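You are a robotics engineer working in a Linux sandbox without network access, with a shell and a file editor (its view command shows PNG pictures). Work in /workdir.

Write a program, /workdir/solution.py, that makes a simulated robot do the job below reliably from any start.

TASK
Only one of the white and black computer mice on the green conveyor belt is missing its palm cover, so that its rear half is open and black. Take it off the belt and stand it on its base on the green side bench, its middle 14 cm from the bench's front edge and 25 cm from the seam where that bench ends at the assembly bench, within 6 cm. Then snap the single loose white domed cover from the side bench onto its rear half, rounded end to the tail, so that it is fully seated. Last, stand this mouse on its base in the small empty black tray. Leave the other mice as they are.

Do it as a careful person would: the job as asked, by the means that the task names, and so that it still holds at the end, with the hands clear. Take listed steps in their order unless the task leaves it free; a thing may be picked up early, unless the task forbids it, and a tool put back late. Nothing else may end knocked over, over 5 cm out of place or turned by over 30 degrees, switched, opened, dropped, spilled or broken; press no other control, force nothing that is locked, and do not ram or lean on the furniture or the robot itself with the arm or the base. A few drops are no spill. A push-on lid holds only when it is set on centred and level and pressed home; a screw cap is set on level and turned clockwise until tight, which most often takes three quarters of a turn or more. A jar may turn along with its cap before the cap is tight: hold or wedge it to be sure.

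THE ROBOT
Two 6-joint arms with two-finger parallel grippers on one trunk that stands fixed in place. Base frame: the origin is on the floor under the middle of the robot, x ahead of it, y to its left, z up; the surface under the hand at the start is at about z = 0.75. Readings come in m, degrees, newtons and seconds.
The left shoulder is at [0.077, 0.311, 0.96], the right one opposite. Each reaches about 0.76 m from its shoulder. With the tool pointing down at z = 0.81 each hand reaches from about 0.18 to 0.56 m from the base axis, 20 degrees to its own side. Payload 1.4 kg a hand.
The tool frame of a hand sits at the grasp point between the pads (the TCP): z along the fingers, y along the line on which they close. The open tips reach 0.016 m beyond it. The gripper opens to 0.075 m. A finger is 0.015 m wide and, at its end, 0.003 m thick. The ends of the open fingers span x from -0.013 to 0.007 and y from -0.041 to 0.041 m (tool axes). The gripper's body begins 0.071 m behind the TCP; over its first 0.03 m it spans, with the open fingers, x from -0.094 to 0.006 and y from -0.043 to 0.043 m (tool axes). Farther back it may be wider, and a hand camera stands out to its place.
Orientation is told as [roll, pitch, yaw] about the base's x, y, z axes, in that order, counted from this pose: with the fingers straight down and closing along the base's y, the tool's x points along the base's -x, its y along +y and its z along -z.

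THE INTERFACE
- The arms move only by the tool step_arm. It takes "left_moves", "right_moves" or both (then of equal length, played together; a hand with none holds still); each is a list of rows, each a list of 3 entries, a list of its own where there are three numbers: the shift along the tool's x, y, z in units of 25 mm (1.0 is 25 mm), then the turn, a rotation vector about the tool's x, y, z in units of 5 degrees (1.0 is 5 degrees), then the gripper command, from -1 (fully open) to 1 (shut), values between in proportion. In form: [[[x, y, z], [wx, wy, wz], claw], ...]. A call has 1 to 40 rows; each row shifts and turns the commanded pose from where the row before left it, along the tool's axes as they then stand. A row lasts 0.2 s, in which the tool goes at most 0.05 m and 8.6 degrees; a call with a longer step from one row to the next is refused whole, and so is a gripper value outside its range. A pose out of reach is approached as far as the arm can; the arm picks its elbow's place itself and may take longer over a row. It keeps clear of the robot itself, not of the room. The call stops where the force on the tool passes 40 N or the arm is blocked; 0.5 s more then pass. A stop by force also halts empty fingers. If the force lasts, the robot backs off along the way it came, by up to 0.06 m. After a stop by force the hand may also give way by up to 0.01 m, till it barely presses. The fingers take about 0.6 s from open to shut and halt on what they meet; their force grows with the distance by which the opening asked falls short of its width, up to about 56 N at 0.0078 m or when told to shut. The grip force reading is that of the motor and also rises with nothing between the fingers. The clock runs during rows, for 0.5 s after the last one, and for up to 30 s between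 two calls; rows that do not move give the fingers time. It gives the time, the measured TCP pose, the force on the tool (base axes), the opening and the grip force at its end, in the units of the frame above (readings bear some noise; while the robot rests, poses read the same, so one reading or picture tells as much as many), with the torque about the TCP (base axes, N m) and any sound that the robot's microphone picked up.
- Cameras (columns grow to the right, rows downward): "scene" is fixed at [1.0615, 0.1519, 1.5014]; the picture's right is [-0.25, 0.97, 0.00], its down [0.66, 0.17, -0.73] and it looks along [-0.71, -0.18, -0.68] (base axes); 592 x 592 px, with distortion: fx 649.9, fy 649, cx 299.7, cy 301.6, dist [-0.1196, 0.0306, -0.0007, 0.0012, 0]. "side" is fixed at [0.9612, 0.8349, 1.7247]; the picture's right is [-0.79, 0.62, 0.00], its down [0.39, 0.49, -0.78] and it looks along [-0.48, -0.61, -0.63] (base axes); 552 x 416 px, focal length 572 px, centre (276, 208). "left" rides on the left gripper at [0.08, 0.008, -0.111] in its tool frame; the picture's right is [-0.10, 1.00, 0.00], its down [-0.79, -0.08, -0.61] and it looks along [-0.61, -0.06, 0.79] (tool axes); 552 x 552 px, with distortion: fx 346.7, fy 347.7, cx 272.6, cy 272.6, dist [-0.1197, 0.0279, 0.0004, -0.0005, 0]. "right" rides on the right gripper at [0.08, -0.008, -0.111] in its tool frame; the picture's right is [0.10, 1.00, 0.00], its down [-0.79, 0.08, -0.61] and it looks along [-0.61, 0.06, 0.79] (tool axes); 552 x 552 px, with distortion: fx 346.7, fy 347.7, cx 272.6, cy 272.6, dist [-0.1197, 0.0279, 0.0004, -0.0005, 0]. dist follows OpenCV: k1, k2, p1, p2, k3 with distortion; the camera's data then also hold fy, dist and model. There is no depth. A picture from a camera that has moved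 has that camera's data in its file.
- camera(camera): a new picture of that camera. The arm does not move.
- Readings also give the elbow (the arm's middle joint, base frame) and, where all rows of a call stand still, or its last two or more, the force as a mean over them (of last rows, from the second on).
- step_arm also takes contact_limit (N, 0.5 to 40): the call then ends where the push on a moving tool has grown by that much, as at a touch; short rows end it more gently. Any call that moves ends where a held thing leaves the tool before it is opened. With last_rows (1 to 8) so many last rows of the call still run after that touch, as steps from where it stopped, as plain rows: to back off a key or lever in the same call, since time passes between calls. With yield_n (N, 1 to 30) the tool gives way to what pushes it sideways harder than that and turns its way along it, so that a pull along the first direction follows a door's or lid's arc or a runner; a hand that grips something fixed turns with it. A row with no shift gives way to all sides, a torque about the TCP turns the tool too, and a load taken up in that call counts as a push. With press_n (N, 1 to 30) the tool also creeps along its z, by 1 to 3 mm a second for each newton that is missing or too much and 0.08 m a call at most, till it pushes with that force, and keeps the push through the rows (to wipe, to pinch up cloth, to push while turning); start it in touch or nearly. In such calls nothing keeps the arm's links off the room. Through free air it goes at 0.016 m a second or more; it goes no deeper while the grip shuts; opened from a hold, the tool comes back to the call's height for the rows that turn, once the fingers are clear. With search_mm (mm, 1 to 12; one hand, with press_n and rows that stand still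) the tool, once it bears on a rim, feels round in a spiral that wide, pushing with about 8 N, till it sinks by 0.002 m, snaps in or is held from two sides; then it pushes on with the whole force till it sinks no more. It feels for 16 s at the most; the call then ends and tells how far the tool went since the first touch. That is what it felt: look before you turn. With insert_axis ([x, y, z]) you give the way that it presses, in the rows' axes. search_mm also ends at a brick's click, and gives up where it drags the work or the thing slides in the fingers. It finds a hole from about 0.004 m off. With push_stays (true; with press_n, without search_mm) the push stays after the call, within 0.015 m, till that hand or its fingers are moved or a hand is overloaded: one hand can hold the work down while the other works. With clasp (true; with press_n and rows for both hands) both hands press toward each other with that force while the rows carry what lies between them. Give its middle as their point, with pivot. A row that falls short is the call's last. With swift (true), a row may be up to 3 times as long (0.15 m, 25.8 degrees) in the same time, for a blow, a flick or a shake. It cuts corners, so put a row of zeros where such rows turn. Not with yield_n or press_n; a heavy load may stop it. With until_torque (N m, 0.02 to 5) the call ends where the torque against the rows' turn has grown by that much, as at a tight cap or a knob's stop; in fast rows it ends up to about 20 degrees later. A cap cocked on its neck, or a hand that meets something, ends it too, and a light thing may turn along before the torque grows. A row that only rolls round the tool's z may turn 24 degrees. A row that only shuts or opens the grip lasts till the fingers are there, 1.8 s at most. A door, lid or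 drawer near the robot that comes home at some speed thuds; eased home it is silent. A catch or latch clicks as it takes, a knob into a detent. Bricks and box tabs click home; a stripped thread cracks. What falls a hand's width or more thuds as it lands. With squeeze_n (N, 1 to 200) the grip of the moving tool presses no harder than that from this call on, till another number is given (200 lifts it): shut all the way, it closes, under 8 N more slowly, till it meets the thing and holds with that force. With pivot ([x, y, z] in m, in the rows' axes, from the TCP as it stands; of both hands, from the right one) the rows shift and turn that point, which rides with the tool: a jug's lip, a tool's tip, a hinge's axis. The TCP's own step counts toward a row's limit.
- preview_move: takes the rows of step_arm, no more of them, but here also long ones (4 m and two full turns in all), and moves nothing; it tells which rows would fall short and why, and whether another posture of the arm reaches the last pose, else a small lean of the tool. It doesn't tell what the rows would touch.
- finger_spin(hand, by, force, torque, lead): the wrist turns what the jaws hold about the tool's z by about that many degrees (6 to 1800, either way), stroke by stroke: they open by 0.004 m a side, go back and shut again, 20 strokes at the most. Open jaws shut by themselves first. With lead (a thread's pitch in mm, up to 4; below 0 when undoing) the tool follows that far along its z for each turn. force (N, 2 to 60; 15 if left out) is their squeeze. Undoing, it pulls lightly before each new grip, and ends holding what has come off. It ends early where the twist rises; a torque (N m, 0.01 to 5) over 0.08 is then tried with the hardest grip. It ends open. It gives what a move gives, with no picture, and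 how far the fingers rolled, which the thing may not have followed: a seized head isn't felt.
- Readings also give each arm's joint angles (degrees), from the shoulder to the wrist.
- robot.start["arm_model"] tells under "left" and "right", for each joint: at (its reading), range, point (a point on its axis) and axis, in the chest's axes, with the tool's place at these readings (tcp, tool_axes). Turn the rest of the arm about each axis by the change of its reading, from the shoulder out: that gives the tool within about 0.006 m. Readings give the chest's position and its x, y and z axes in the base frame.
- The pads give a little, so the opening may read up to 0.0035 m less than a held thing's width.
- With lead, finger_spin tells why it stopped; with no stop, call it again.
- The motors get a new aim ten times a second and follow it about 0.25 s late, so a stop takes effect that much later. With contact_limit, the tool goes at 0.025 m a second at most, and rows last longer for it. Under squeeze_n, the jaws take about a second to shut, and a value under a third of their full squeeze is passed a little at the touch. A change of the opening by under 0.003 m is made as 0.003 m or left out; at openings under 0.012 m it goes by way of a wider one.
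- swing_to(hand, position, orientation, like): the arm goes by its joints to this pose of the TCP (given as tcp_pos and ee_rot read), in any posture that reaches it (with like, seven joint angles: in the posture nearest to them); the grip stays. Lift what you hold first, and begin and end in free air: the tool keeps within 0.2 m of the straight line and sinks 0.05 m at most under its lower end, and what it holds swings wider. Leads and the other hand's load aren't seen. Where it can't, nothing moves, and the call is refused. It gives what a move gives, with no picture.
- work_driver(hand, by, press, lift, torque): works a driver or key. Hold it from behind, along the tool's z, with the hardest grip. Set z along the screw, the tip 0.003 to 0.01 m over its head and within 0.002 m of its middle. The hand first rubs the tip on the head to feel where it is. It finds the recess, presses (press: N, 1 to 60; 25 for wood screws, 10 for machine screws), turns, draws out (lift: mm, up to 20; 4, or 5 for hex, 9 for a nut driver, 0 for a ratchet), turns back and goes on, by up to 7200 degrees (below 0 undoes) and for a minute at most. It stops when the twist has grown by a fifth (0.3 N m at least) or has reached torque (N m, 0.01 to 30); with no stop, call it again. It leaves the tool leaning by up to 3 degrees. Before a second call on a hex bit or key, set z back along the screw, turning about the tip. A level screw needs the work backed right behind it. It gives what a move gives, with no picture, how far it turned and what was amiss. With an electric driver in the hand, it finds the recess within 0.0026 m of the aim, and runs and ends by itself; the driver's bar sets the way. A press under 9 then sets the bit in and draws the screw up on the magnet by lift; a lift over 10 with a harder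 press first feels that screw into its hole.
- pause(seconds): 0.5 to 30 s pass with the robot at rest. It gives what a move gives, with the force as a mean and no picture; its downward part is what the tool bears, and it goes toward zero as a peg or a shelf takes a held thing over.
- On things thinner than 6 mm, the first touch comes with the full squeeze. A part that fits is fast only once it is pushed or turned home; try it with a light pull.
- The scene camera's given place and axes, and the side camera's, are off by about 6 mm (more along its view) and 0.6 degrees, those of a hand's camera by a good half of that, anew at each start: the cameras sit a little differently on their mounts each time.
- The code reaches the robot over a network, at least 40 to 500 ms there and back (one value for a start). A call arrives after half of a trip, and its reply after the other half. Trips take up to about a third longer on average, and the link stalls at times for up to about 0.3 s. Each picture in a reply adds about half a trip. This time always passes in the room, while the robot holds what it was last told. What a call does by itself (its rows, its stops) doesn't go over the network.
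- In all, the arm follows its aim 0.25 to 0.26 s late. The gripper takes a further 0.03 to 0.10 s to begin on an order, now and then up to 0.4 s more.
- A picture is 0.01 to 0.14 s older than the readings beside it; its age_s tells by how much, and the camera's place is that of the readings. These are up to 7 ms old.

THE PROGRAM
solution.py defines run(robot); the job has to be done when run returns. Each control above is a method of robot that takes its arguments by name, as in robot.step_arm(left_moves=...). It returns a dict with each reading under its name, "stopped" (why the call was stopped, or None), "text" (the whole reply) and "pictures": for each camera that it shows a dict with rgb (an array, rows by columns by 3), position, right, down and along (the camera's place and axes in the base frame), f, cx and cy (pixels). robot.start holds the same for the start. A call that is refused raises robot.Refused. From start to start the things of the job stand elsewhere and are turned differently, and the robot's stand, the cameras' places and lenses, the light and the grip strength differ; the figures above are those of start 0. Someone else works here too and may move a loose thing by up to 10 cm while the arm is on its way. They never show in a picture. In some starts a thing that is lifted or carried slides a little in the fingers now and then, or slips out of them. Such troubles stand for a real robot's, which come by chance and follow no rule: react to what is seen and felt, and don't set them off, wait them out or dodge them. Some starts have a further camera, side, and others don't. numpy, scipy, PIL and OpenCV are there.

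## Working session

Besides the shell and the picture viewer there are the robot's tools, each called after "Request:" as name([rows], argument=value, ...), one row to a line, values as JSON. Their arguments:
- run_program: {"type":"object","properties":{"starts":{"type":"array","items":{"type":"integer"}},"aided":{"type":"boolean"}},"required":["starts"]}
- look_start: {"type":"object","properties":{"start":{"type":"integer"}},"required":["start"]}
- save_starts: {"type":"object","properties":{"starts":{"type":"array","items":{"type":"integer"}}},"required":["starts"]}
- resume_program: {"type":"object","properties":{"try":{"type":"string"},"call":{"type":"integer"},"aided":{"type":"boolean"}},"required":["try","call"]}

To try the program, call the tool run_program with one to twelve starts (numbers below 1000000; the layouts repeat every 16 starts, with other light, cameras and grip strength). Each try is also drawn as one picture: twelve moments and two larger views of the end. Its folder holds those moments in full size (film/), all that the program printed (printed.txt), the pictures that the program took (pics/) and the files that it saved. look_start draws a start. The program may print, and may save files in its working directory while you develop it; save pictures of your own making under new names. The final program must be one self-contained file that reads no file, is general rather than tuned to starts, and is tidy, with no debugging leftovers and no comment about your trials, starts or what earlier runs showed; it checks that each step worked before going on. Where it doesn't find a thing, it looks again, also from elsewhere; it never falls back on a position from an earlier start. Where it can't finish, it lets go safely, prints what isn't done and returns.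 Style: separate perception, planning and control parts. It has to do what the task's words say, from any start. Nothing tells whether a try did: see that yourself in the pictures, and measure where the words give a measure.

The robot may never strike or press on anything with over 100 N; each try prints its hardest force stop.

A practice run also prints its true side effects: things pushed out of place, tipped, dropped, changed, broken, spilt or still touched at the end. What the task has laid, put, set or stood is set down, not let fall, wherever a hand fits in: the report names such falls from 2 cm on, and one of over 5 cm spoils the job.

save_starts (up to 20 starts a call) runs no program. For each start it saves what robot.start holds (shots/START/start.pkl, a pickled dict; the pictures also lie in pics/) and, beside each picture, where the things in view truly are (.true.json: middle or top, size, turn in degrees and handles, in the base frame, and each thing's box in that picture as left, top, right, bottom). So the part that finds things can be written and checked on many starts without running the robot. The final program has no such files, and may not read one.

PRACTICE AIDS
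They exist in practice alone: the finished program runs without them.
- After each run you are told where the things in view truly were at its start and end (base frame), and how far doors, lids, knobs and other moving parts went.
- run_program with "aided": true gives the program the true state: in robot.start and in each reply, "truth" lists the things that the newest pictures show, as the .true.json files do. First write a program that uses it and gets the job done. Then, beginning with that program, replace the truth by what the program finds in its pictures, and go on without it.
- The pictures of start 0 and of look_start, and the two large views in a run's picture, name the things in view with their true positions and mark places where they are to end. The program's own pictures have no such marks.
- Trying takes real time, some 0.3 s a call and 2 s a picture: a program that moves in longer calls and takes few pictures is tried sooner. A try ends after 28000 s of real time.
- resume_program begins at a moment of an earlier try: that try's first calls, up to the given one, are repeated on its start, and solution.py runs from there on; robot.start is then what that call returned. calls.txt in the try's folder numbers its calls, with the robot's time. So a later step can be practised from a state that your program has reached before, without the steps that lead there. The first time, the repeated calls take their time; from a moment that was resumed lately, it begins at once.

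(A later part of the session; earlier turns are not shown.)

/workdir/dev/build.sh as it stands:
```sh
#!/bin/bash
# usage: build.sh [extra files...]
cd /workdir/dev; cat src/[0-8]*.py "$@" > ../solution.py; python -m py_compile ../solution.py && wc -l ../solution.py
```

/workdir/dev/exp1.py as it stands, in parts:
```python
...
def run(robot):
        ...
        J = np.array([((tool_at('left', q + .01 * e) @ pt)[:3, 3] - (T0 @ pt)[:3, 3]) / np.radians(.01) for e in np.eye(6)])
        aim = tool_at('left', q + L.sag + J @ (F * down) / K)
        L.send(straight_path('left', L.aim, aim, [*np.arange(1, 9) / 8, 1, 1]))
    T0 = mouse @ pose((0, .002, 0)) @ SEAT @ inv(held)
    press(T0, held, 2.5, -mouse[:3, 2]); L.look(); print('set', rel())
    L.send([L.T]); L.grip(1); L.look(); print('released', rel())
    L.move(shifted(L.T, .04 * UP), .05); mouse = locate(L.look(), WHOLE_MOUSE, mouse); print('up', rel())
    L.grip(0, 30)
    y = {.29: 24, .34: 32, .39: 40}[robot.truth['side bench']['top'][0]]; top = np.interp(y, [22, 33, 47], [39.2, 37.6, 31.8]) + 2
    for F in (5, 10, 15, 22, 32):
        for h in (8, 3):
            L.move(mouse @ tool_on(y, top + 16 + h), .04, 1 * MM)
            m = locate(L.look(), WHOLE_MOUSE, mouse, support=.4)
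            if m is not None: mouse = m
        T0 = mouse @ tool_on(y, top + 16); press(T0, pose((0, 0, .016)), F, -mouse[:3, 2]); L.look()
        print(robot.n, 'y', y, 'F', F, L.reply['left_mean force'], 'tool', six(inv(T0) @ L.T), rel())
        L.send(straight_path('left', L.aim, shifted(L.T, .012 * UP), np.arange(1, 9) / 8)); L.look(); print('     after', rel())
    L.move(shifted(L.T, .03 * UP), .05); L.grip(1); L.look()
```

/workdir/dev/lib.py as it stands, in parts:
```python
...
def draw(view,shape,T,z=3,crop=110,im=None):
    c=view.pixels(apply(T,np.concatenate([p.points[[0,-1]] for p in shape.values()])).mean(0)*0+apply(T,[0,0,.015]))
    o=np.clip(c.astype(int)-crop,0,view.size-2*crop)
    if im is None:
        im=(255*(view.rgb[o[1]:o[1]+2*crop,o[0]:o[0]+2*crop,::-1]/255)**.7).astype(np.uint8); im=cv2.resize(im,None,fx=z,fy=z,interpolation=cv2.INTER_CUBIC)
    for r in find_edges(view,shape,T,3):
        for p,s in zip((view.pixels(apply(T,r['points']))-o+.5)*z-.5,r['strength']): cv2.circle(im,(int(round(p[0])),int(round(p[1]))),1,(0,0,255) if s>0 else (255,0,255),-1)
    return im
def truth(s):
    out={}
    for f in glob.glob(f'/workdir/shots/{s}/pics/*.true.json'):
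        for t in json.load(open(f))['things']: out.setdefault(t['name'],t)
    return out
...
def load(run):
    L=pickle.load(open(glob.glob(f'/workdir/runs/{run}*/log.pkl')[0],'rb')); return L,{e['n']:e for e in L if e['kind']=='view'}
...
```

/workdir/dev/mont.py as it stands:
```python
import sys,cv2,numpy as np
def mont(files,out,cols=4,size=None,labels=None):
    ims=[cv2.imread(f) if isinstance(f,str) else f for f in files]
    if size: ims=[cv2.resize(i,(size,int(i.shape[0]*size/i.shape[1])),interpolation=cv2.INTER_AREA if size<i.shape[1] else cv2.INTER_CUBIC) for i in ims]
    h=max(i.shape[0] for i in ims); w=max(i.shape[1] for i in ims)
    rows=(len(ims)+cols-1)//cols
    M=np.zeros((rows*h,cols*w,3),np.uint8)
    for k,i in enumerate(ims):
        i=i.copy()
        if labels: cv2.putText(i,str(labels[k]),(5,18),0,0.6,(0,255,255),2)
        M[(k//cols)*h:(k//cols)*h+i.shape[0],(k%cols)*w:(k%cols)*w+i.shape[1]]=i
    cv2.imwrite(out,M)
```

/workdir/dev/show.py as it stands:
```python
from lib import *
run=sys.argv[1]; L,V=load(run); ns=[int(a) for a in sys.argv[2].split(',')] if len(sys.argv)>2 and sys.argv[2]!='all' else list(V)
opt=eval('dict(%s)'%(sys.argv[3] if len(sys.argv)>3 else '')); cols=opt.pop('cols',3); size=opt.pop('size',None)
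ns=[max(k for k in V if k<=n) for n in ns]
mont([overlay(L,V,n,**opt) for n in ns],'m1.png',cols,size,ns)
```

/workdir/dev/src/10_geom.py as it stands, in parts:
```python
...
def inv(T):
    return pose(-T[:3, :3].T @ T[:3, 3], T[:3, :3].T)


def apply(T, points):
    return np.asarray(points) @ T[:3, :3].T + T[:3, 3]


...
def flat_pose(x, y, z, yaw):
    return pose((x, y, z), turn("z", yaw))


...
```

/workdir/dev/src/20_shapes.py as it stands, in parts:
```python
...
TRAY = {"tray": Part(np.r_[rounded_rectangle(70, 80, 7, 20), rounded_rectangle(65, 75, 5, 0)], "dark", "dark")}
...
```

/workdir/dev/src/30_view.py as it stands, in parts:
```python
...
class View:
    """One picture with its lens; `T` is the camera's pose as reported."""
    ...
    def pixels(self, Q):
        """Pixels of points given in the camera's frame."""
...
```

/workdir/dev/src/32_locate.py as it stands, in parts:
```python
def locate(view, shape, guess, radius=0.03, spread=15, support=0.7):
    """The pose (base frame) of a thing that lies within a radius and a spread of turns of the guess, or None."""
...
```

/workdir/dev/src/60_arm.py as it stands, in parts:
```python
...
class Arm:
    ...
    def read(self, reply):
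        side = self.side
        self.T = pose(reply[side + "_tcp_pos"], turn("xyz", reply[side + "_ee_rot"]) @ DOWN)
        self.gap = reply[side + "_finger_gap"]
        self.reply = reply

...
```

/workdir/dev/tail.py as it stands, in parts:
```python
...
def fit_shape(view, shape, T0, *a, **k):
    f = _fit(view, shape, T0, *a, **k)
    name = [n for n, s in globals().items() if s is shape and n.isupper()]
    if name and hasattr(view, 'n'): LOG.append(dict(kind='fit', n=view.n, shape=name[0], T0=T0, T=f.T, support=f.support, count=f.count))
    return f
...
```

Request:
run_program(starts=[1,4,6], aided=true)

```text
start 1: the program ran to its end; ended at 147 s after 126 calls; force stops 0; side effects: none; picture: runs/012_start1/film.png
truly, at the start (base frame, m): loose-covered mouse middle [0.527, 0.21, 0.772], turned -153.0 degrees; side bench top [0.29, 0.13, 0.75], turned -90.0 degrees; black tray top [0.233, -0.307, 0.754], turned 3.0 degrees; bag of light guides middle [0.305, 0.55, 0.798], turned -90.0 degrees; frosted light guide middle [0.465, -0.165, 0.757], turned -81.0 degrees; frosted light guide middle [0.48, -0.188, 0.759], turned 0.0 degrees; frosted light guide middle [0.495, -0.189, 0.758], turned -134.0 degrees; frosted light guide middle [0.505, -0.214, 0.77], turned -180.0 degrees; frosted light guide middle [0.498, -0.201, 0.76], turned -110.0 degrees; frosted light guide middle [0.493, -0.175, 0.752], turned -157.0 degrees; white palm cover middle [0.29, -0.02, 0.762], turned -90.0 degrees; frosted light guide middle [0.506, -0.218, 0.761], turned -111.0 degrees; frosted light guide middle [0.52, -0.202, 0.767], turned 52.0 degrees; frosted light guide middle [0.512, -0.224, 0.754], turned -131.0 degrees; frosted light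 guide middle [0.52, -0.225, 0.762], turned -8.0 degrees; frosted light guide middle [0.55, -0.192, 0.766], turned -148.0 degrees
truly, at the end (base frame, m): loose-covered mouse middle [0.295, 0.129, 0.769], turned -90.0 degrees; side bench top [0.29, 0.13, 0.75], turned -90.0 degrees; black tray top [0.233, -0.307, 0.754], turned 3.0 degrees; frosted light guide middle [0.306, 0.129, 0.778], turned -90.0 degrees; yellow speed button middle [0.285, 0.129, 0.784], slid to -0.0 (shut 0.0, open 0.001); white palm cover middle [0.334, 0.129, 0.776], turned -91.0 degrees; right mouse button middle [0.268, 0.147, 0.777], turned to -0.0 degrees (shut 0.0, open 1.0); left mouse button middle [0.269, 0.111, 0.777], turned to -0.0 degrees (shut 0.0, open 1.0); yellow thumb button middle [0.283, 0.098, 0.772], slid to -0.0 (shut 0.0, open 0.001); scroll wheel middle [0.26, 0.129, 0.774], turned to -0.0 degrees (shut 0.0, open 360.0); scroll wheel middle [0.505, 0.046, 0.777], turned to -0.0 degrees (shut 0.0, open 360.0); right mouse button middle [0.518, 0.061, 0.78], turned to -0.0 degrees (shut 0.0, open 1.0); black parts tray middle [0.233, -0.307, 0.76], turned 3.0 degrees; left mouse button middle [0.508, 0.026, 0.78], turned to -0.0 degrees (shut 0.0, open 1.0); yellow speed button middle [0.529, 0.039, 0.787], slid to -0.0 (shut 0.0, open 0.001); finished mouse middle [0.538, 0.037, 0.772], turned -105.0 degrees
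truly, parts that move: right mouse button turns from 0 (shut) to 1 (open) degrees: -0 at the start, -0 to -0 on the way, -0 at the end; scroll wheel turns from 0 (shut) to 360 (open) degrees: -0 at the start, -0 to -0 on the way, -0 at the end; left mouse button turns from 0 (shut) to 1 (open) degrees: -0 at the start, -0 to -0 on the way, -0 at the end; yellow speed button slides from 0 (shut) to 1 (open) mm: -0 at the start, -0 to -0 on the way, -0 at the end; left mouse button turns from 0 (shut) to 1 (open) degrees: -0 at the start, -0 to -0 on the way, -0 at the end; right mouse button turns from 0 (shut) to 1 (open) degrees: -0 at the start, -0 to -0 on the way, -0 at the end; scroll wheel turns from 0 (shut) to 360 (open) degrees: -0 at the start, -0 to -0 on the way, -0 at the end; yellow thumb button slides from 0 (shut) to 1 (open) mm: -0 at the start, -0 to -0 on the way, -0 at the end

start 4: the program ran to its end; ended at 227 s after 141 calls; force stops 0; side effects: none; picture: runs/012_start4/film.png
truly, at the start (base frame, m): loose-covered mouse middle [0.577, 0.2, 0.772], turned -74.0 degrees; side bench top [0.34, 0.13, 0.75], turned -90.0 degrees; black tray top [0.292, -0.299, 0.754], turned 143.0 degrees; bag of light guides middle [0.355, 0.55, 0.798], turned -90.0 degrees; white palm cover middle [0.34, -0.02, 0.762], turned -90.0 degrees; black parts tray middle [0.292, -0.299, 0.76], turned 143.0 degrees; frosted light guide middle [0.515, -0.165, 0.757], turned -81.0 degrees; left mouse button middle [0.554, 0.689, 0.78], turned to -0.0 degrees (shut 0.0, open 1.0); frosted light guide middle [0.53, -0.188, 0.759], turned 0.0 degrees; right mouse button middle [0.574, 0.368, 0.78], turned to -0.0 degrees (shut 0.0, open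 1.0); frosted light guide middle [0.545, -0.189, 0.758], turned -134.0 degrees; frosted light guide middle [0.543, -0.175, 0.752], turned -157.0 degrees; frosted light guide middle [0.548, -0.201, 0.76], turned -110.0 degrees; frosted light guide middle [0.555, -0.214, 0.77], turned -180.0 degrees; scroll wheel middle [0.566, 0.35, 0.777], turned to -0.0 degrees (shut 0.0, open 360.0); right mouse button middle [0.562, 0.724, 0.78], turned to -0.0 degrees (shut 0.0, open 1.0)
truly, at the end (base frame, m): loose-covered mouse middle [0.346, 0.136, 0.769], turned -92.0 degrees; side bench top [0.34, 0.13, 0.75], turned -90.0 degrees; black tray top [0.292, -0.299, 0.754], turned 143.0 degrees; frosted light guide middle [0.356, 0.136, 0.778], turned -92.0 degrees; yellow speed button middle [0.336, 0.136, 0.784], slid to -0.0 (shut 0.0, open 0.001); white palm cover middle [0.384, 0.135, 0.776], turned -92.0 degrees; right mouse button middle [0.319, 0.155, 0.777], turned to -0.0 degrees (shut 0.0, open 1.0); left mouse button middle [0.319, 0.118, 0.777], turned to -0.0 degrees (shut 0.0, open 1.0); yellow thumb button middle [0.332, 0.105, 0.772], slid to -0.0 (shut 0.0, open 0.001); scroll wheel middle [0.311, 0.137, 0.774], turned to 0.0 degrees (shut 0.0, open 360.0); scroll wheel middle [0.555, 0.046, 0.777], turned to -0.0 degrees (shut 0.0, open 360.0); right mouse button middle [0.568, 0.061, 0.78], turned to -0.0 degrees (shut 0.0, open 1.0); black parts tray middle [0.292, -0.299, 0.76], turned 143.0 degrees; left mouse button middle [0.558, 0.026, 0.78], turned to -0.0 degrees (shut 0.0, open 1.0); yellow speed button middle [0.579, 0.039, 0.787], slid to -0.0 (shut 0.0, open 0.001); finished mouse middle [0.588, 0.037, 0.772], turned -105.0 degrees
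truly, parts that move: left mouse button turns from 0 (shut) to 1 (open) degrees: -0 at the start, -0 to -0 on the way, -0 at the end; right mouse button turns from 0 (shut) to 1 (open) degrees: -0 at the start, -0 to -0 on the way, -0 at the end; scroll wheel turns from 0 (shut) to 360 (open) degrees: -0 at the start, -0 to -0 on the way, -0 at the end; right mouse button turns from 0 (shut) to 1 (open) degrees: -0 at the start, -0 to -0 on the way, -0 at the end; left mouse button turns from 0 (shut) to 1 (open) degrees: -0 at the start, -0 to -0 on the way, -0 at the end; yellow speed button slides from 0 (shut) to 1 (open) mm: -0 at the start, -0 to -0 on the way, -0 at the end; left mouse button turns from 0 (shut) to 1 (open) degrees: -0 at the start, -0 to -0 on the way, -0 at the end; yellow thumb button slides from 0 (shut) to 1 (open) mm: -0 at the start, -0 to -0 on the way, -0 at the end

start 6: the program ran to its end; ended at 38 s after 23 calls; force stops 0; side effects: mouse is still touched; picture: runs/012_start6/film.png
truly, at the start (base frame, m): loose-covered mouse middle [0.694, 0.196, 0.772], turned 77.0 degrees; side bench top [0.39, 0.13, 0.75], turned -90.0 degrees; black tray top [0.414, -0.223, 0.754], turned 88.0 degrees; bag of light guides middle [0.405, 0.55, 0.798], turned -90.0 degrees; white palm cover middle [0.39, -0.02, 0.762], turned -90.0 degrees; black parts tray middle [0.414, -0.223, 0.76], turned 88.0 degrees; frosted light guide middle [0.565, -0.165, 0.757], turned -81.0 degrees; frosted light guide middle [0.58, -0.188, 0.759], turned 0.0 degrees; frosted light guide middle [0.593, -0.175, 0.752], turned -157.0 degrees; frosted light guide middle [0.595, -0.189, 0.758], turned -134.0 degrees; frosted light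 guide middle [0.598, -0.201, 0.76], turned -110.0 degrees; frosted light guide middle [0.605, -0.214, 0.77], turned -180.0 degrees; frosted light guide middle [0.606, -0.218, 0.761], turned -111.0 degrees; left mouse button middle [0.608, 0.026, 0.78], turned to -0.0 degrees (shut 0.0, open 1.0); scroll wheel middle [0.605, 0.046, 0.777], turned to -0.0 degrees (shut 0.0, open 360.0); frosted light guide middle [0.62, -0.202, 0.767], turned 52.0 degrees
truly, at the end (base frame, m): loose-covered mouse middle [0.694, 0.196, 0.772], turned 77.0 degrees; side bench top [0.39, 0.13, 0.75], turned -90.0 degrees; black tray top [0.414, -0.223, 0.754], turned 88.0 degrees; frosted light guide middle [0.683, 0.198, 0.781], turned 77.0 degrees; yellow speed button middle [0.703, 0.194, 0.787], slid to -0.0 (shut 0.0, open 0.001); yellow thumb button middle [0.713, 0.223, 0.775], slid to -0.0 (shut 0.0, open 0.001); right mouse button middle [0.715, 0.172, 0.78], turned to -0.0 degrees (shut 0.0, open 1.0); left mouse button middle [0.723, 0.208, 0.78], turned to -0.0 degrees (shut 0.0, open 1.0); scroll wheel middle [0.727, 0.188, 0.777], turned to -0.0 degrees (shut 0.0, open 360.0); yellow thumb button middle [0.638, 0.319, 0.775], slid to -0.0 (shut 0.0, open 0.001); left mouse button middle [0.624, 0.332, 0.78], turned to -0.0 degrees (shut 0.0, open 1.0); right mouse button middle [0.618, 0.061, 0.78], turned to -0.0 degrees (shut 0.0, open 1.0); white palm cover middle [0.689, 0.35, 0.777], turned -90.0 degrees; frosted light guide middle [0.661, 0.35, 0.781], turned -90.0 degrees; finished mouse middle [0.651, 0.35, 0.772], turned -90.0 degrees; yellow speed button middle [0.641, 0.35, 0.787], slid to -0.0 (shut 0.0, open 0.001)
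truly, parts that move: left mouse button turns from 0 (shut) to 1 (open) degrees: -0 at the start, -0 to -0 on the way, -0 at the end; scroll wheel turns from 0 (shut) to 360 (open) degrees: -0 at the start, -0 to -0 on the way, -0 at the end; right mouse button turns from 0 (shut) to 1 (open) degrees: -0 at the start, -0 to -0 on the way, -0 at the end; yellow speed button slides from 0 (shut) to 1 (open) mm: -0 at the start, -0 to -0 on the way, -0 at the end; yellow thumb button slides from 0 (shut) to 1 (open) mm: -0 at the start, -0 to -0 on the way, -0 at the end; left mouse button turns from 0 (shut) to 1 (open) degrees: -0 at the start, -0 to -0 on the way, -0 at the end; left mouse button turns from 0 (shut) to 1 (open) degrees: -0 at the start, -0 to -0 on the way, -0 at the end; right mouse button turns from 0 (shut) to 1 (open) degrees: -0 at the start, -0 to -0 on the way, -0 at the end
```

```bash
cd /workdir; for d in $(ls -d runs/* | tail -3); do echo $d; cut -c1-200 $d/out.txt | tail -14 | sed 's/array//g'; done
```

```text
runs/012_start1
61 3 True True cover in seat [ 0.   1.3  3.4  0.3 -0.9 -0.7] held [ -14.    -0.2   19.9  122.3 -122.8   -9.7] ([0.335, 0.128, 0.779], -91.0, 2) ([0.296, 0.128, 0.769], -91.0, 0) [3.5, -2.5, -1.5]
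set (([-1., 38.,  7.]), [0.76, 0.792], -1.0, 1, 0)
released (([ 0., 38.,  7.]), [0.76, 0.791], -1.0, 0, 0)
up (([ 0., 38.,  7.]), [0.76, 0.791], -1.0, 0, 0)
75 y 24 F 5 [-2.37, 1.12, 3.49] tool [ 1.3  1.2  0.5 -0.4  0.2  0.1] (([ 0., 38.,  7.]), [0.759, 0.793], -1.0, 1, 0)
     after (([ 0., 39.,  7.]), [0.76, 0.791], -1.0, 0, 0)
91 y 24 F 10 [0.33, -0.82, 7.66] tool [ 1.6  1.8  1.7 -0.7  0.5 -0.1] (([-1., 38.,  7.]), [0.759, 0.794], -1.0, 3, 0)
     after (([ 0., 39.,  7.]), [0.76, 0.791], 0.0, 0, 0)
101 y 24 F 15 [1.91, -1.19, 11.1] tool [ 2.9  2.9  2.7 -0.7  0.7 -0.1] (([ 0., 38.,  7.]), [0.758, 0.793], 0.0, 3, 0)
     after (([ 0., 39.,  7.]), [0.76, 0.791], -2.0, 0, 0)
112 y 24 F 22 [0.81, -0.26, 17.3] tool [ 2.3  4.   2.5 -1.1  0.6 -0.2] (([-1., 38.,  7.]), [0.758, 0.794], -1.0, 4, 0)
     after (([ 0., 39.,  7.]), [0.76, 0.791], 0.0, 0, 0)
121 y 24 F 32 [2.3, -2.08, 24.79] tool [ 6.1  5.   4.4 -1.4  1.5  0.1] (([ 0., 38.,  7.]), [0.758, 0.793], 0.0, 3, 0)
     after (([ 0., 39.,  7.]), [0.76, 0.791], -1.0, 0, 0)
runs/012_start4
72 3 True True cover in seat [-1.   1.5  4.2  0.  -0.3  0.2] held [ -15.3    0.    20.9  122.7 -123.4   -8.4] ([0.385, 0.135, 0.78], -92.0, 0) ([0.346, 0.135, 0.769], -92.0, 0) [-2.9, 2.2, 1.3]
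set (([-0.3, 38. ,  7. ]), [0.76, 0.791], 0.0, 0, 0)
released (([-0.3, 38. ,  7. ]), [0.76, 0.791], 0.0, 0, 0)
up (([-0.3, 38. ,  7. ]), [0.76, 0.791], 0.0, 0, 0)
88 y 32 F 5 [-1.46, 1.59, 3.1] tool [ 0.6  1.3  0.9 -0.4 -0.  -0.1] (([-0.3, 38. ,  7. ]), [0.76, 0.791], 0.0, 0, 0)
     after (([-0.3, 38. ,  7. ]), [0.76, 0.791], -1.0, 0, 0)
101 y 32 F 10 [-2.16, 0.65, 8.3] tool [ 2.1  0.3  1.2 -0.2  0.6  0.1] (([-0.3, 38. ,  6. ]), [0.76, 0.791], -1.0, 0, 0)
     after (([-0.3, 38. ,  7. ]), [0.76, 0.791], -1.0, 0, 0)
117 y 32 F 15 [-0.22, 0.26, 11.93] tool [ 1.8  1.2  2.  -0.6  0.2  0.1] (([-0.3, 38. ,  6. ]), [0.759, 0.791], -1.0, 1, 0)
     after (([-0.3, 38. ,  7. ]), [0.76, 0.791], -1.0, 0, 0)
127 y 32 F 22 [0.19, -0.12, 16.99] tool [ 2.7  1.9  3.3 -0.6  0.7 -0.1] (([-0.3, 37. ,  7. ]), [0.758, 0.793], 0.0, 3, 0)
     after (([-0.3, 38. ,  7. ]), [0.76, 0.791], 0.0, 0, 0)
136 y 32 F 32 [0.87, -0.79, 25.59] tool [ 5.7  5.1  5.3 -1.5  1.  -0. ] (([-0.3, 37. ,  6. ]), [0.758, 0.792], 0.0, 2, 0)
     after (([-0.3, 38. ,  7. ]), [0.76, 0.791], 0.0, 0, 0)
runs/012_start6
21 h 0 err [0.7 0.4 0.3 0.1 0.  0. ] thing moved [ 1.  -1.2  1.6 -3.  -1.4  0.4] sag [ 0.03 -0.03 -0.23  0.07  0.04 -0.07]
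mount [[-0.15 -0.12  0.18  0.28 -1.28  2.88]
 [-0.18 -0.08  0.17  0.28 -1.29  2.88]
 [-0.17 -0.09  0.19  0.27 -1.29  2.83]
 [-0.16 -0.05  0.16  0.4  -1.27  2.3 ]]
gap 0.0654 12.9
Traceback (most recent call last):
  File "solution.py", line 736, in run
    try: _run(Spy(robot))
         ~~~~^^^^^^^^^^^^
  File "solution.py", line 649, in run
    m = locate(L.look(), OPEN_MOUSE, mouse, .02); print('shut: moved', six(inv(mouse) @ m), tr(robot, 'loose-covered mouse')); held = inv(L.T) @ m
                                                                           ~~~~~~~~~~~^~~
ValueError: matmul: Input operand 1 does not have enough dimensions (has 0, gufunc core with signature (n?,k),(k,m?)->(n?,m?) requires 1)
```

```bash
cd /workdir/dev; python - <<'E'
p='exp1.py'; s=open(p).read()
s=s.replace("y = {.29: 24, .34: 32, .39: 40}","y = {.29: 38, .34: 43, .39: 40}").replace("for F in (5, 10, 15, 22, 32):","for F in (12, 22, 32, 40, 47):")
open(p,'w').write(s)
E
./build.sh exp1.py tail.py
```

```text
738 ../solution.py
```

Request:
run_program(starts=[1,4], aided=true)

```text
start 1: the program ran to its end; ended at 151 s after 129 calls; force stops 0; side effects: none; picture: runs/013_start1/film.png
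truly, at the start (base frame, m): loose-covered mouse middle [0.527, 0.21, 0.772], turned -153.0 degrees; side bench top [0.29, 0.13, 0.75], turned -90.0 degrees; black tray top [0.233, -0.307, 0.754], turned 3.0 degrees; bag of light guides middle [0.305, 0.55, 0.798], turned -90.0 degrees; frosted light guide middle [0.465, -0.165, 0.757], turned -81.0 degrees; frosted light guide middle [0.48, -0.188, 0.759], turned 0.0 degrees; frosted light guide middle [0.495, -0.189, 0.758], turned -134.0 degrees; frosted light guide middle [0.505, -0.214, 0.77], turned -180.0 degrees; frosted light guide middle [0.498, -0.201, 0.76], turned -110.0 degrees; frosted light guide middle [0.493, -0.175, 0.752], turned -157.0 degrees; white palm cover middle [0.29, -0.02, 0.762], turned -90.0 degrees; frosted light guide middle [0.506, -0.218, 0.761], turned -111.0 degrees; frosted light guide middle [0.52, -0.202, 0.767], turned 52.0 degrees; frosted light guide middle [0.512, -0.224, 0.754], turned -131.0 degrees; frosted light guide middle [0.52, -0.225, 0.762], turned -8.0 degrees; frosted light guide middle [0.55, -0.192, 0.766], turned -148.0 degrees
truly, at the end (base frame, m): loose-covered mouse middle [0.297, 0.128, 0.769], turned -90.0 degrees; side bench top [0.29, 0.13, 0.75], turned -90.0 degrees; black tray top [0.233, -0.307, 0.754], turned 3.0 degrees; frosted light guide middle [0.308, 0.128, 0.778], turned -90.0 degrees; white palm cover middle [0.336, 0.128, 0.774], turned -90.0 degrees; yellow speed button middle [0.288, 0.128, 0.784], slid to -0.0 (shut 0.0, open 0.001); right mouse button middle [0.271, 0.146, 0.777], turned to -0.0 degrees (shut 0.0, open 1.0); yellow thumb button middle [0.285, 0.097, 0.772], slid to -0.0 (shut 0.0, open 0.001); left mouse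 button middle [0.271, 0.109, 0.777], turned to -0.0 degrees (shut 0.0, open 1.0); scroll wheel middle [0.263, 0.128, 0.774], turned to 0.0 degrees (shut 0.0, open 360.0); scroll wheel middle [0.505, 0.046, 0.777], turned to -0.0 degrees (shut 0.0, open 360.0); right mouse button middle [0.518, 0.061, 0.78], turned to -0.0 degrees (shut 0.0, open 1.0); left mouse button middle [0.508, 0.026, 0.78], turned to -0.0 degrees (shut 0.0, open 1.0); yellow speed button middle [0.529, 0.039, 0.787], slid to -0.0 (shut 0.0, open 0.001); black parts tray middle [0.233, -0.307, 0.76], turned 3.0 degrees; finished mouse middle [0.538, 0.037, 0.772], turned -105.0 degrees
truly, parts that move: right mouse button turns from 0 (shut) to 1 (open) degrees: -0 at the start, -0 to -0 on the way, -0 at the end; scroll wheel turns from 0 (shut) to 360 (open) degrees: -0 at the start, -0 to -0 on the way, -0 at the end; left mouse button turns from 0 (shut) to 1 (open) degrees: -0 at the start, -0 to -0 on the way, -0 at the end; yellow speed button slides from 0 (shut) to 1 (open) mm: -0 at the start, -0 to -0 on the way, -0 at the end; left mouse button turns from 0 (shut) to 1 (open) degrees: -0 at the start, -0 to -0 on the way, -0 at the end; right mouse button turns from 0 (shut) to 1 (open) degrees: -0 at the start, -0 to -0 on the way, -0 at the end; scroll wheel turns from 0 (shut) to 360 (open) degrees: -0 at the start, -0 to -0 on the way, -0 at the end; yellow thumb button slides from 0 (shut) to 1 (open) mm: -0 at the start, -0 to -0 on the way, -0 at the end

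start 4: the program ran to its end; ended at 240 s after 149 calls; force stops 0; side effects: none; picture: runs/013_start4/film.png
truly, at the start (base frame, m): loose-covered mouse middle [0.577, 0.2, 0.772], turned -74.0 degrees; side bench top [0.34, 0.13, 0.75], turned -90.0 degrees; black tray top [0.292, -0.299, 0.754], turned 143.0 degrees; bag of light guides middle [0.355, 0.55, 0.798], turned -90.0 degrees; white palm cover middle [0.34, -0.02, 0.762], turned -90.0 degrees; black parts tray middle [0.292, -0.299, 0.76], turned 143.0 degrees; frosted light guide middle [0.515, -0.165, 0.757], turned -81.0 degrees; left mouse button middle [0.554, 0.689, 0.78], turned to -0.0 degrees (shut 0.0, open 1.0); frosted light guide middle [0.53, -0.188, 0.759], turned 0.0 degrees; right mouse button middle [0.574, 0.368, 0.78], turned to -0.0 degrees (shut 0.0, open 1.0); frosted light guide middle [0.545, -0.189, 0.758], turned -134.0 degrees; frosted light guide middle [0.543, -0.175, 0.752], turned -157.0 degrees; frosted light guide middle [0.548, -0.201, 0.76], turned -110.0 degrees; frosted light guide middle [0.555, -0.214, 0.77], turned -180.0 degrees; scroll wheel middle [0.566, 0.35, 0.777], turned to -0.0 degrees (shut 0.0, open 360.0); right mouse button middle [0.562, 0.724, 0.78], turned to -0.0 degrees (shut 0.0, open 1.0)
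truly, at the end (base frame, m): loose-covered mouse middle [0.35, 0.137, 0.769], turned -90.0 degrees; side bench top [0.34, 0.13, 0.75], turned -90.0 degrees; black tray top [0.292, -0.299, 0.754], turned 143.0 degrees; white palm cover middle [0.388, 0.137, 0.774], turned -91.0 degrees; frosted light guide middle [0.36, 0.137, 0.778], turned -90.0 degrees; yellow speed button middle [0.34, 0.137, 0.784], slid to -0.0 (shut 0.0, open 0.001); yellow thumb button middle [0.337, 0.107, 0.772], slid to -0.0 (shut 0.0, open 0.001); right mouse button middle [0.323, 0.156, 0.777], turned to -0.0 degrees (shut 0.0, open 1.0); left mouse button middle [0.323, 0.119, 0.777], turned to -0.0 degrees (shut 0.0, open 1.0); scroll wheel middle [0.315, 0.137, 0.774], turned to 0.0 degrees (shut 0.0, open 360.0); scroll wheel middle [0.555, 0.046, 0.777], turned to -0.0 degrees (shut 0.0, open 360.0); right mouse button middle [0.568, 0.061, 0.78], turned to -0.0 degrees (shut 0.0, open 1.0); left mouse button middle [0.558, 0.026, 0.78], turned to -0.0 degrees (shut 0.0, open 1.0); yellow speed button middle [0.579, 0.039, 0.787], slid to -0.0 (shut 0.0, open 0.001); black parts tray middle [0.292, -0.299, 0.76], turned 143.0 degrees; finished mouse middle [0.588, 0.037, 0.772], turned -105.0 degrees
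truly, parts that move: left mouse button turns from 0 (shut) to 1 (open) degrees: -0 at the start, -0 to -0 on the way, -0 at the end; right mouse button turns from 0 (shut) to 1 (open) degrees: -0 at the start, -0 to -0 on the way, -0 at the end; scroll wheel turns from 0 (shut) to 360 (open) degrees: -0 at the start, -0 to -0 on the way, -0 at the end; right mouse button turns from 0 (shut) to 1 (open) degrees: -0 at the start, -0 to -0 on the way, -0 at the end; left mouse button turns from 0 (shut) to 1 (open) degrees: -0 at the start, -0 to -0 on the way, -0 at the end; yellow speed button slides from 0 (shut) to 1 (open) mm: -0 at the start, -0 to -0 on the way, -0 at the end; left mouse button turns from 0 (shut) to 1 (open) degrees: -0 at the start, -0 to -0 on the way, -0 at the end; yellow thumb button slides from 0 (shut) to 1 (open) mm: -0 at the start, -0 to -0 on the way, -0 at the end
```

```bash
cd /workdir; for d in $(ls -d runs/* | tail -2); do echo $d; cut -c1-200 $d/out.txt | tail -13 | sed 's/array//g'; done
```

```text
runs/013_start1
released (([ 0., 38.,  7.]), [0.76, 0.791], -1.0, 0, 0)
up (([ 0., 38.,  7.]), [0.76, 0.791], -1.0, 0, 0)
84 y 38 F 12 [1.84, -1.26, 11.33] tool [ 0.2  1.1 -0.4 -0.2  0.1 -0.2] (([ 0., 38.,  6.]), [0.76, 0.791], -1.0, 0, 0)
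     after (([ 0., 39.,  7.]), [0.76, 0.791], -1.0, 0, 0)
   ! 95 step_arm ['heard: snap']
96 y 38 F 22 [0.58, -0.29, 19.31] tool [ 1.3  2.4  0.7 -0.6  0.4 -0.1] (([ 0., 39.,  5.]), [0.759, 0.79], -1.0, 0, 0)
     after (([ 0., 39.,  5.]), [0.759, 0.79], -1.0, 0, 0)
105 y 38 F 32 [2.16, -1.39, 27.32] tool [ 5.1  4.4  1.9 -1.3  1.1  0.2] (([ 0., 39.,  5.]), [0.759, 0.79], -1.0, 0, 0)
     after (([ 0., 39.,  5.]), [0.759, 0.79], -1.0, 0, 0)
115 y 38 F 40 [2.26, -1.44, 33.29] tool [ 6.6  6.3  5.  -1.9  1.6  0.1] (([ 0., 39.,  5.]), [0.759, 0.79], -1.0, 0, 0)
     after (([ 0., 39.,  5.]), [0.759, 0.79], -1.0, 0, 0)
124 y 38 F 47 [3.38, -1.45, 38.33] tool [ 4.8  5.4  5.3 -1.4  1.4 -0.1] (([ 0., 39.,  5.]), [0.759, 0.79], -1.0, 0, 0)
     after (([ 0., 39.,  5.]), [0.759, 0.79], 0.0, 0, 0)
runs/013_start4
119 y 43 F 32 [1.93, -1.22, 27.12] tool [ 2.4  2.   3.8 -0.9  0.6 -0.1] (([ 0., 39.,  5.]), [0.759, 0.79], -1.0, 0, 0)
     after (([ 0., 39.,  5.]), [0.759, 0.79], -1.0, 0, 0)
130 y 43 F 40 [3.61, -0.96, 33.06] tool [ 5.2  3.9  6.6 -1.3  1.2 -0.1] (([ 0., 38.,  5.]), [0.759, 0.79], -1.0, 0, 0)
     after (([ 0., 38.,  5.]), [0.759, 0.79], -1.0, 0, 0)
   ! 140 step_arm ['stops so far: 1', 'stopped in row 10 (left hand): the arm was blocked (hand on something outside); the commanded pose is now the measured one']
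141 y 43 F 47 [0.74, -1.03, 38.12] tool [ 2.7 -0.  -1.8  0.1  0.6 -0.1] (([ 0., 38.,  5.]), [0.759, 0.79], -1.0, 0, 0)
   ! 142 step_arm ['stops so far: 1']
     after (([ 0., 38.,  5.]), [0.759, 0.79], -1.0, 0, 0)
   ! 144 step_arm ['stops so far: 1']
   ! 145 step_arm ['stops so far: 1']
   ! 146 step_arm ['stops so far: 1']
   ! 147 step_arm ['stops so far: 1']
   ! 148 step_arm ['stops so far: 1']
```

```bash
cd /workdir/dev; grep -n -B3 -A2 heard ../runs/013_start4/out.txt | cut -c1-200; python - <<'E'
from lib import *
L,V=load('013_start1')
print({k:v for k,v in [e for e in L if e['kind']=='call' and e['n']==95][0]['reply'].items() if not k.startswith(('left','right','chest','text'))})
for e in L:
    if e['kind']=='call' and e['n'] in (83,95,104,114): print(e['n'],e['reply']['left_mean force'])
E
python show.py 013_start1 82,96,129 "size=500" ; cp m1.png m2.png; python show.py 012_start6 5,12,16,21,23 "size=500"; python - <<'E'
import cv2,numpy as np
a=cv2.imread('/workdir/dev/m2.png'); b=cv2.imread('/workdir/dev/m1.png'); cv2.imwrite('/workdir/dev/m1.png',np.vstack([a,b]))
E
head -12 ../runs/012_start6/out.txt | cut -c1-200
```

```text
35-     after (array([ 0., 38.,  7.]), [0.76, 0.791], -1.0, 0, 0)
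36-105 y 43 F 22 [0.14, 0.36, 19.13] tool [ 1.   2.6  0.8 -0.8  0.2  0.1] (array([ 0., 38.,  6.]), [0.758, 0.791], -1.0, 1, 0)
37-     after (array([ 0., 38.,  7.]), [0.76, 0.791], -1.0, 0, 0)
38:   ! 118 step_arm ['heard: snap']
39-119 y 43 F 32 [1.93, -1.22, 27.12] tool [ 2.4  2.   3.8 -0.9  0.6 -0.1] (array([ 0., 39.,  5.]), [0.759, 0.79], -1.0, 0, 0)
40-     after (array([ 0., 39.,  5.]), [0.759, 0.79], -1.0, 0, 0)
{'stopped': None, 't': 115.4, 'heard': 'snap'}
83 [1.84, -1.26, 11.33]
95 [0.58, -0.29, 19.31]
104 [2.16, -1.39, 27.32]
114 [2.26, -1.44, 33.29]
mouse [688.3 193.4 750.    0.    0.   77. ] tilt 35 True
[697.2 192.5 761.6  -2.1  -2.   77.1]
35 True
10 h 50 err [-1.3  0.7 -1.8 -0.2 -0.2 -0.1] thing moved [ 0.7 -1.5  0.9 -0.   0.   0.1] sag [ 0.02 -0.05 -0.05 -0.04  0.04 -0.08]
17 h 15 err [ 0.3 -1.2  0.5  0.  -0.2  0.2] thing moved [-1.3  2.2 -2.4 -0.1 -0.1 -0.3] sag [ 0.03 -0.04 -0.03  0.02  0.01 -0.09]
21 h 0 err [0.7 0.4 0.3 0.1 0.  0. ] thing moved [ 1.  -1.2  1.6 -3.  -1.4  0.4] sag [ 0.03 -0.03 -0.23  0.07  0.04 -0.07]
mount [[-0.15 -0.12  0.18  0.28 -1.28  2.88]
 [-0.18 -0.08  0.17  0.28 -1.29  2.88]
 [-0.17 -0.09  0.19  0.27 -1.29  2.83]
 [-0.16 -0.05  0.16  0.4  -1.27  2.3 ]]
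gap 0.0654 12.9
Traceback (most recent call last):
```

View /workdir/dev/m1.png

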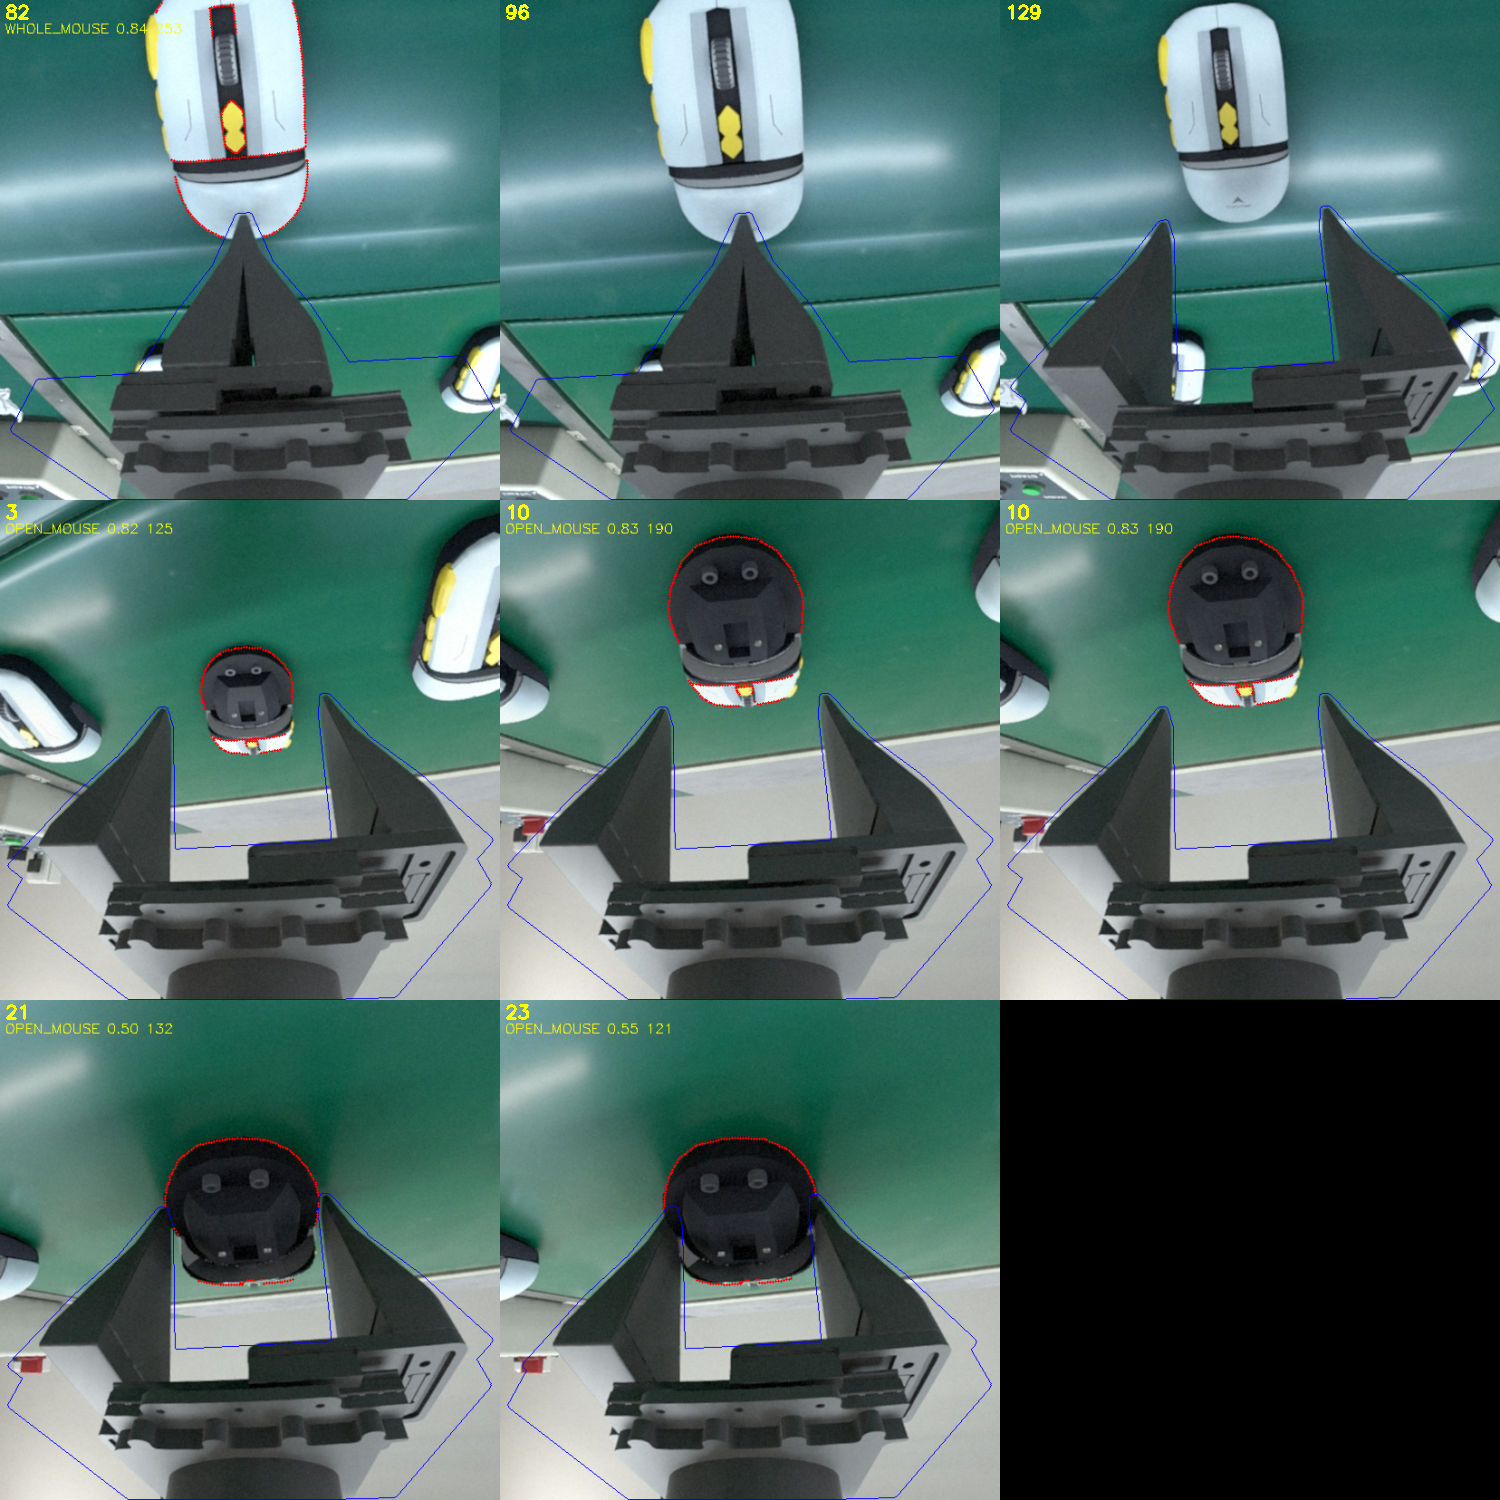

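```bash
cd /workdir/dev; export OMP_NUM_THREADS=1 OPENBLAS_NUM_THREADS=1; cat > t3.py <<'E'
from lib import *
ims=[];lab=[]
for s in range(16):
    S=pickle.load(open(f'../shots/{s}/start.pkl','rb')); t=truth(s)['black tray']; g=flat_pose(*t['top'][:2],.75,t['yaw'])
    for cam in ('right','scene'):
        v=View(S['pictures'][cam]); Q=apply(inv(v.T)@g,[0,0,.01]); u=v.pixels(Q)
        if cam=='right' and (Q[2]<0 or (u<60).any() or (u>490).any()): continue
        if cam=='scene' and s not in (0,8,10,15): continue
        T=locate(v,TRAY,g,.03,support=0); f=fit_shape(v,TRAY,inv(v.T)@T,(4,4,4,5,5,5)); c=int(.13*v.focal[0]/Q[2])
        ims.append(cv2.resize(draw(v,TRAY,f.T,z=2,crop=min(c,250)),(375,375),interpolation=cv2.INTER_AREA)); lab.append('%d %.2f'%(s,f.support))
mont(ims[:12],'m1.png',4,None,lab)
E
python t3.py
```

```text
(no output)
```

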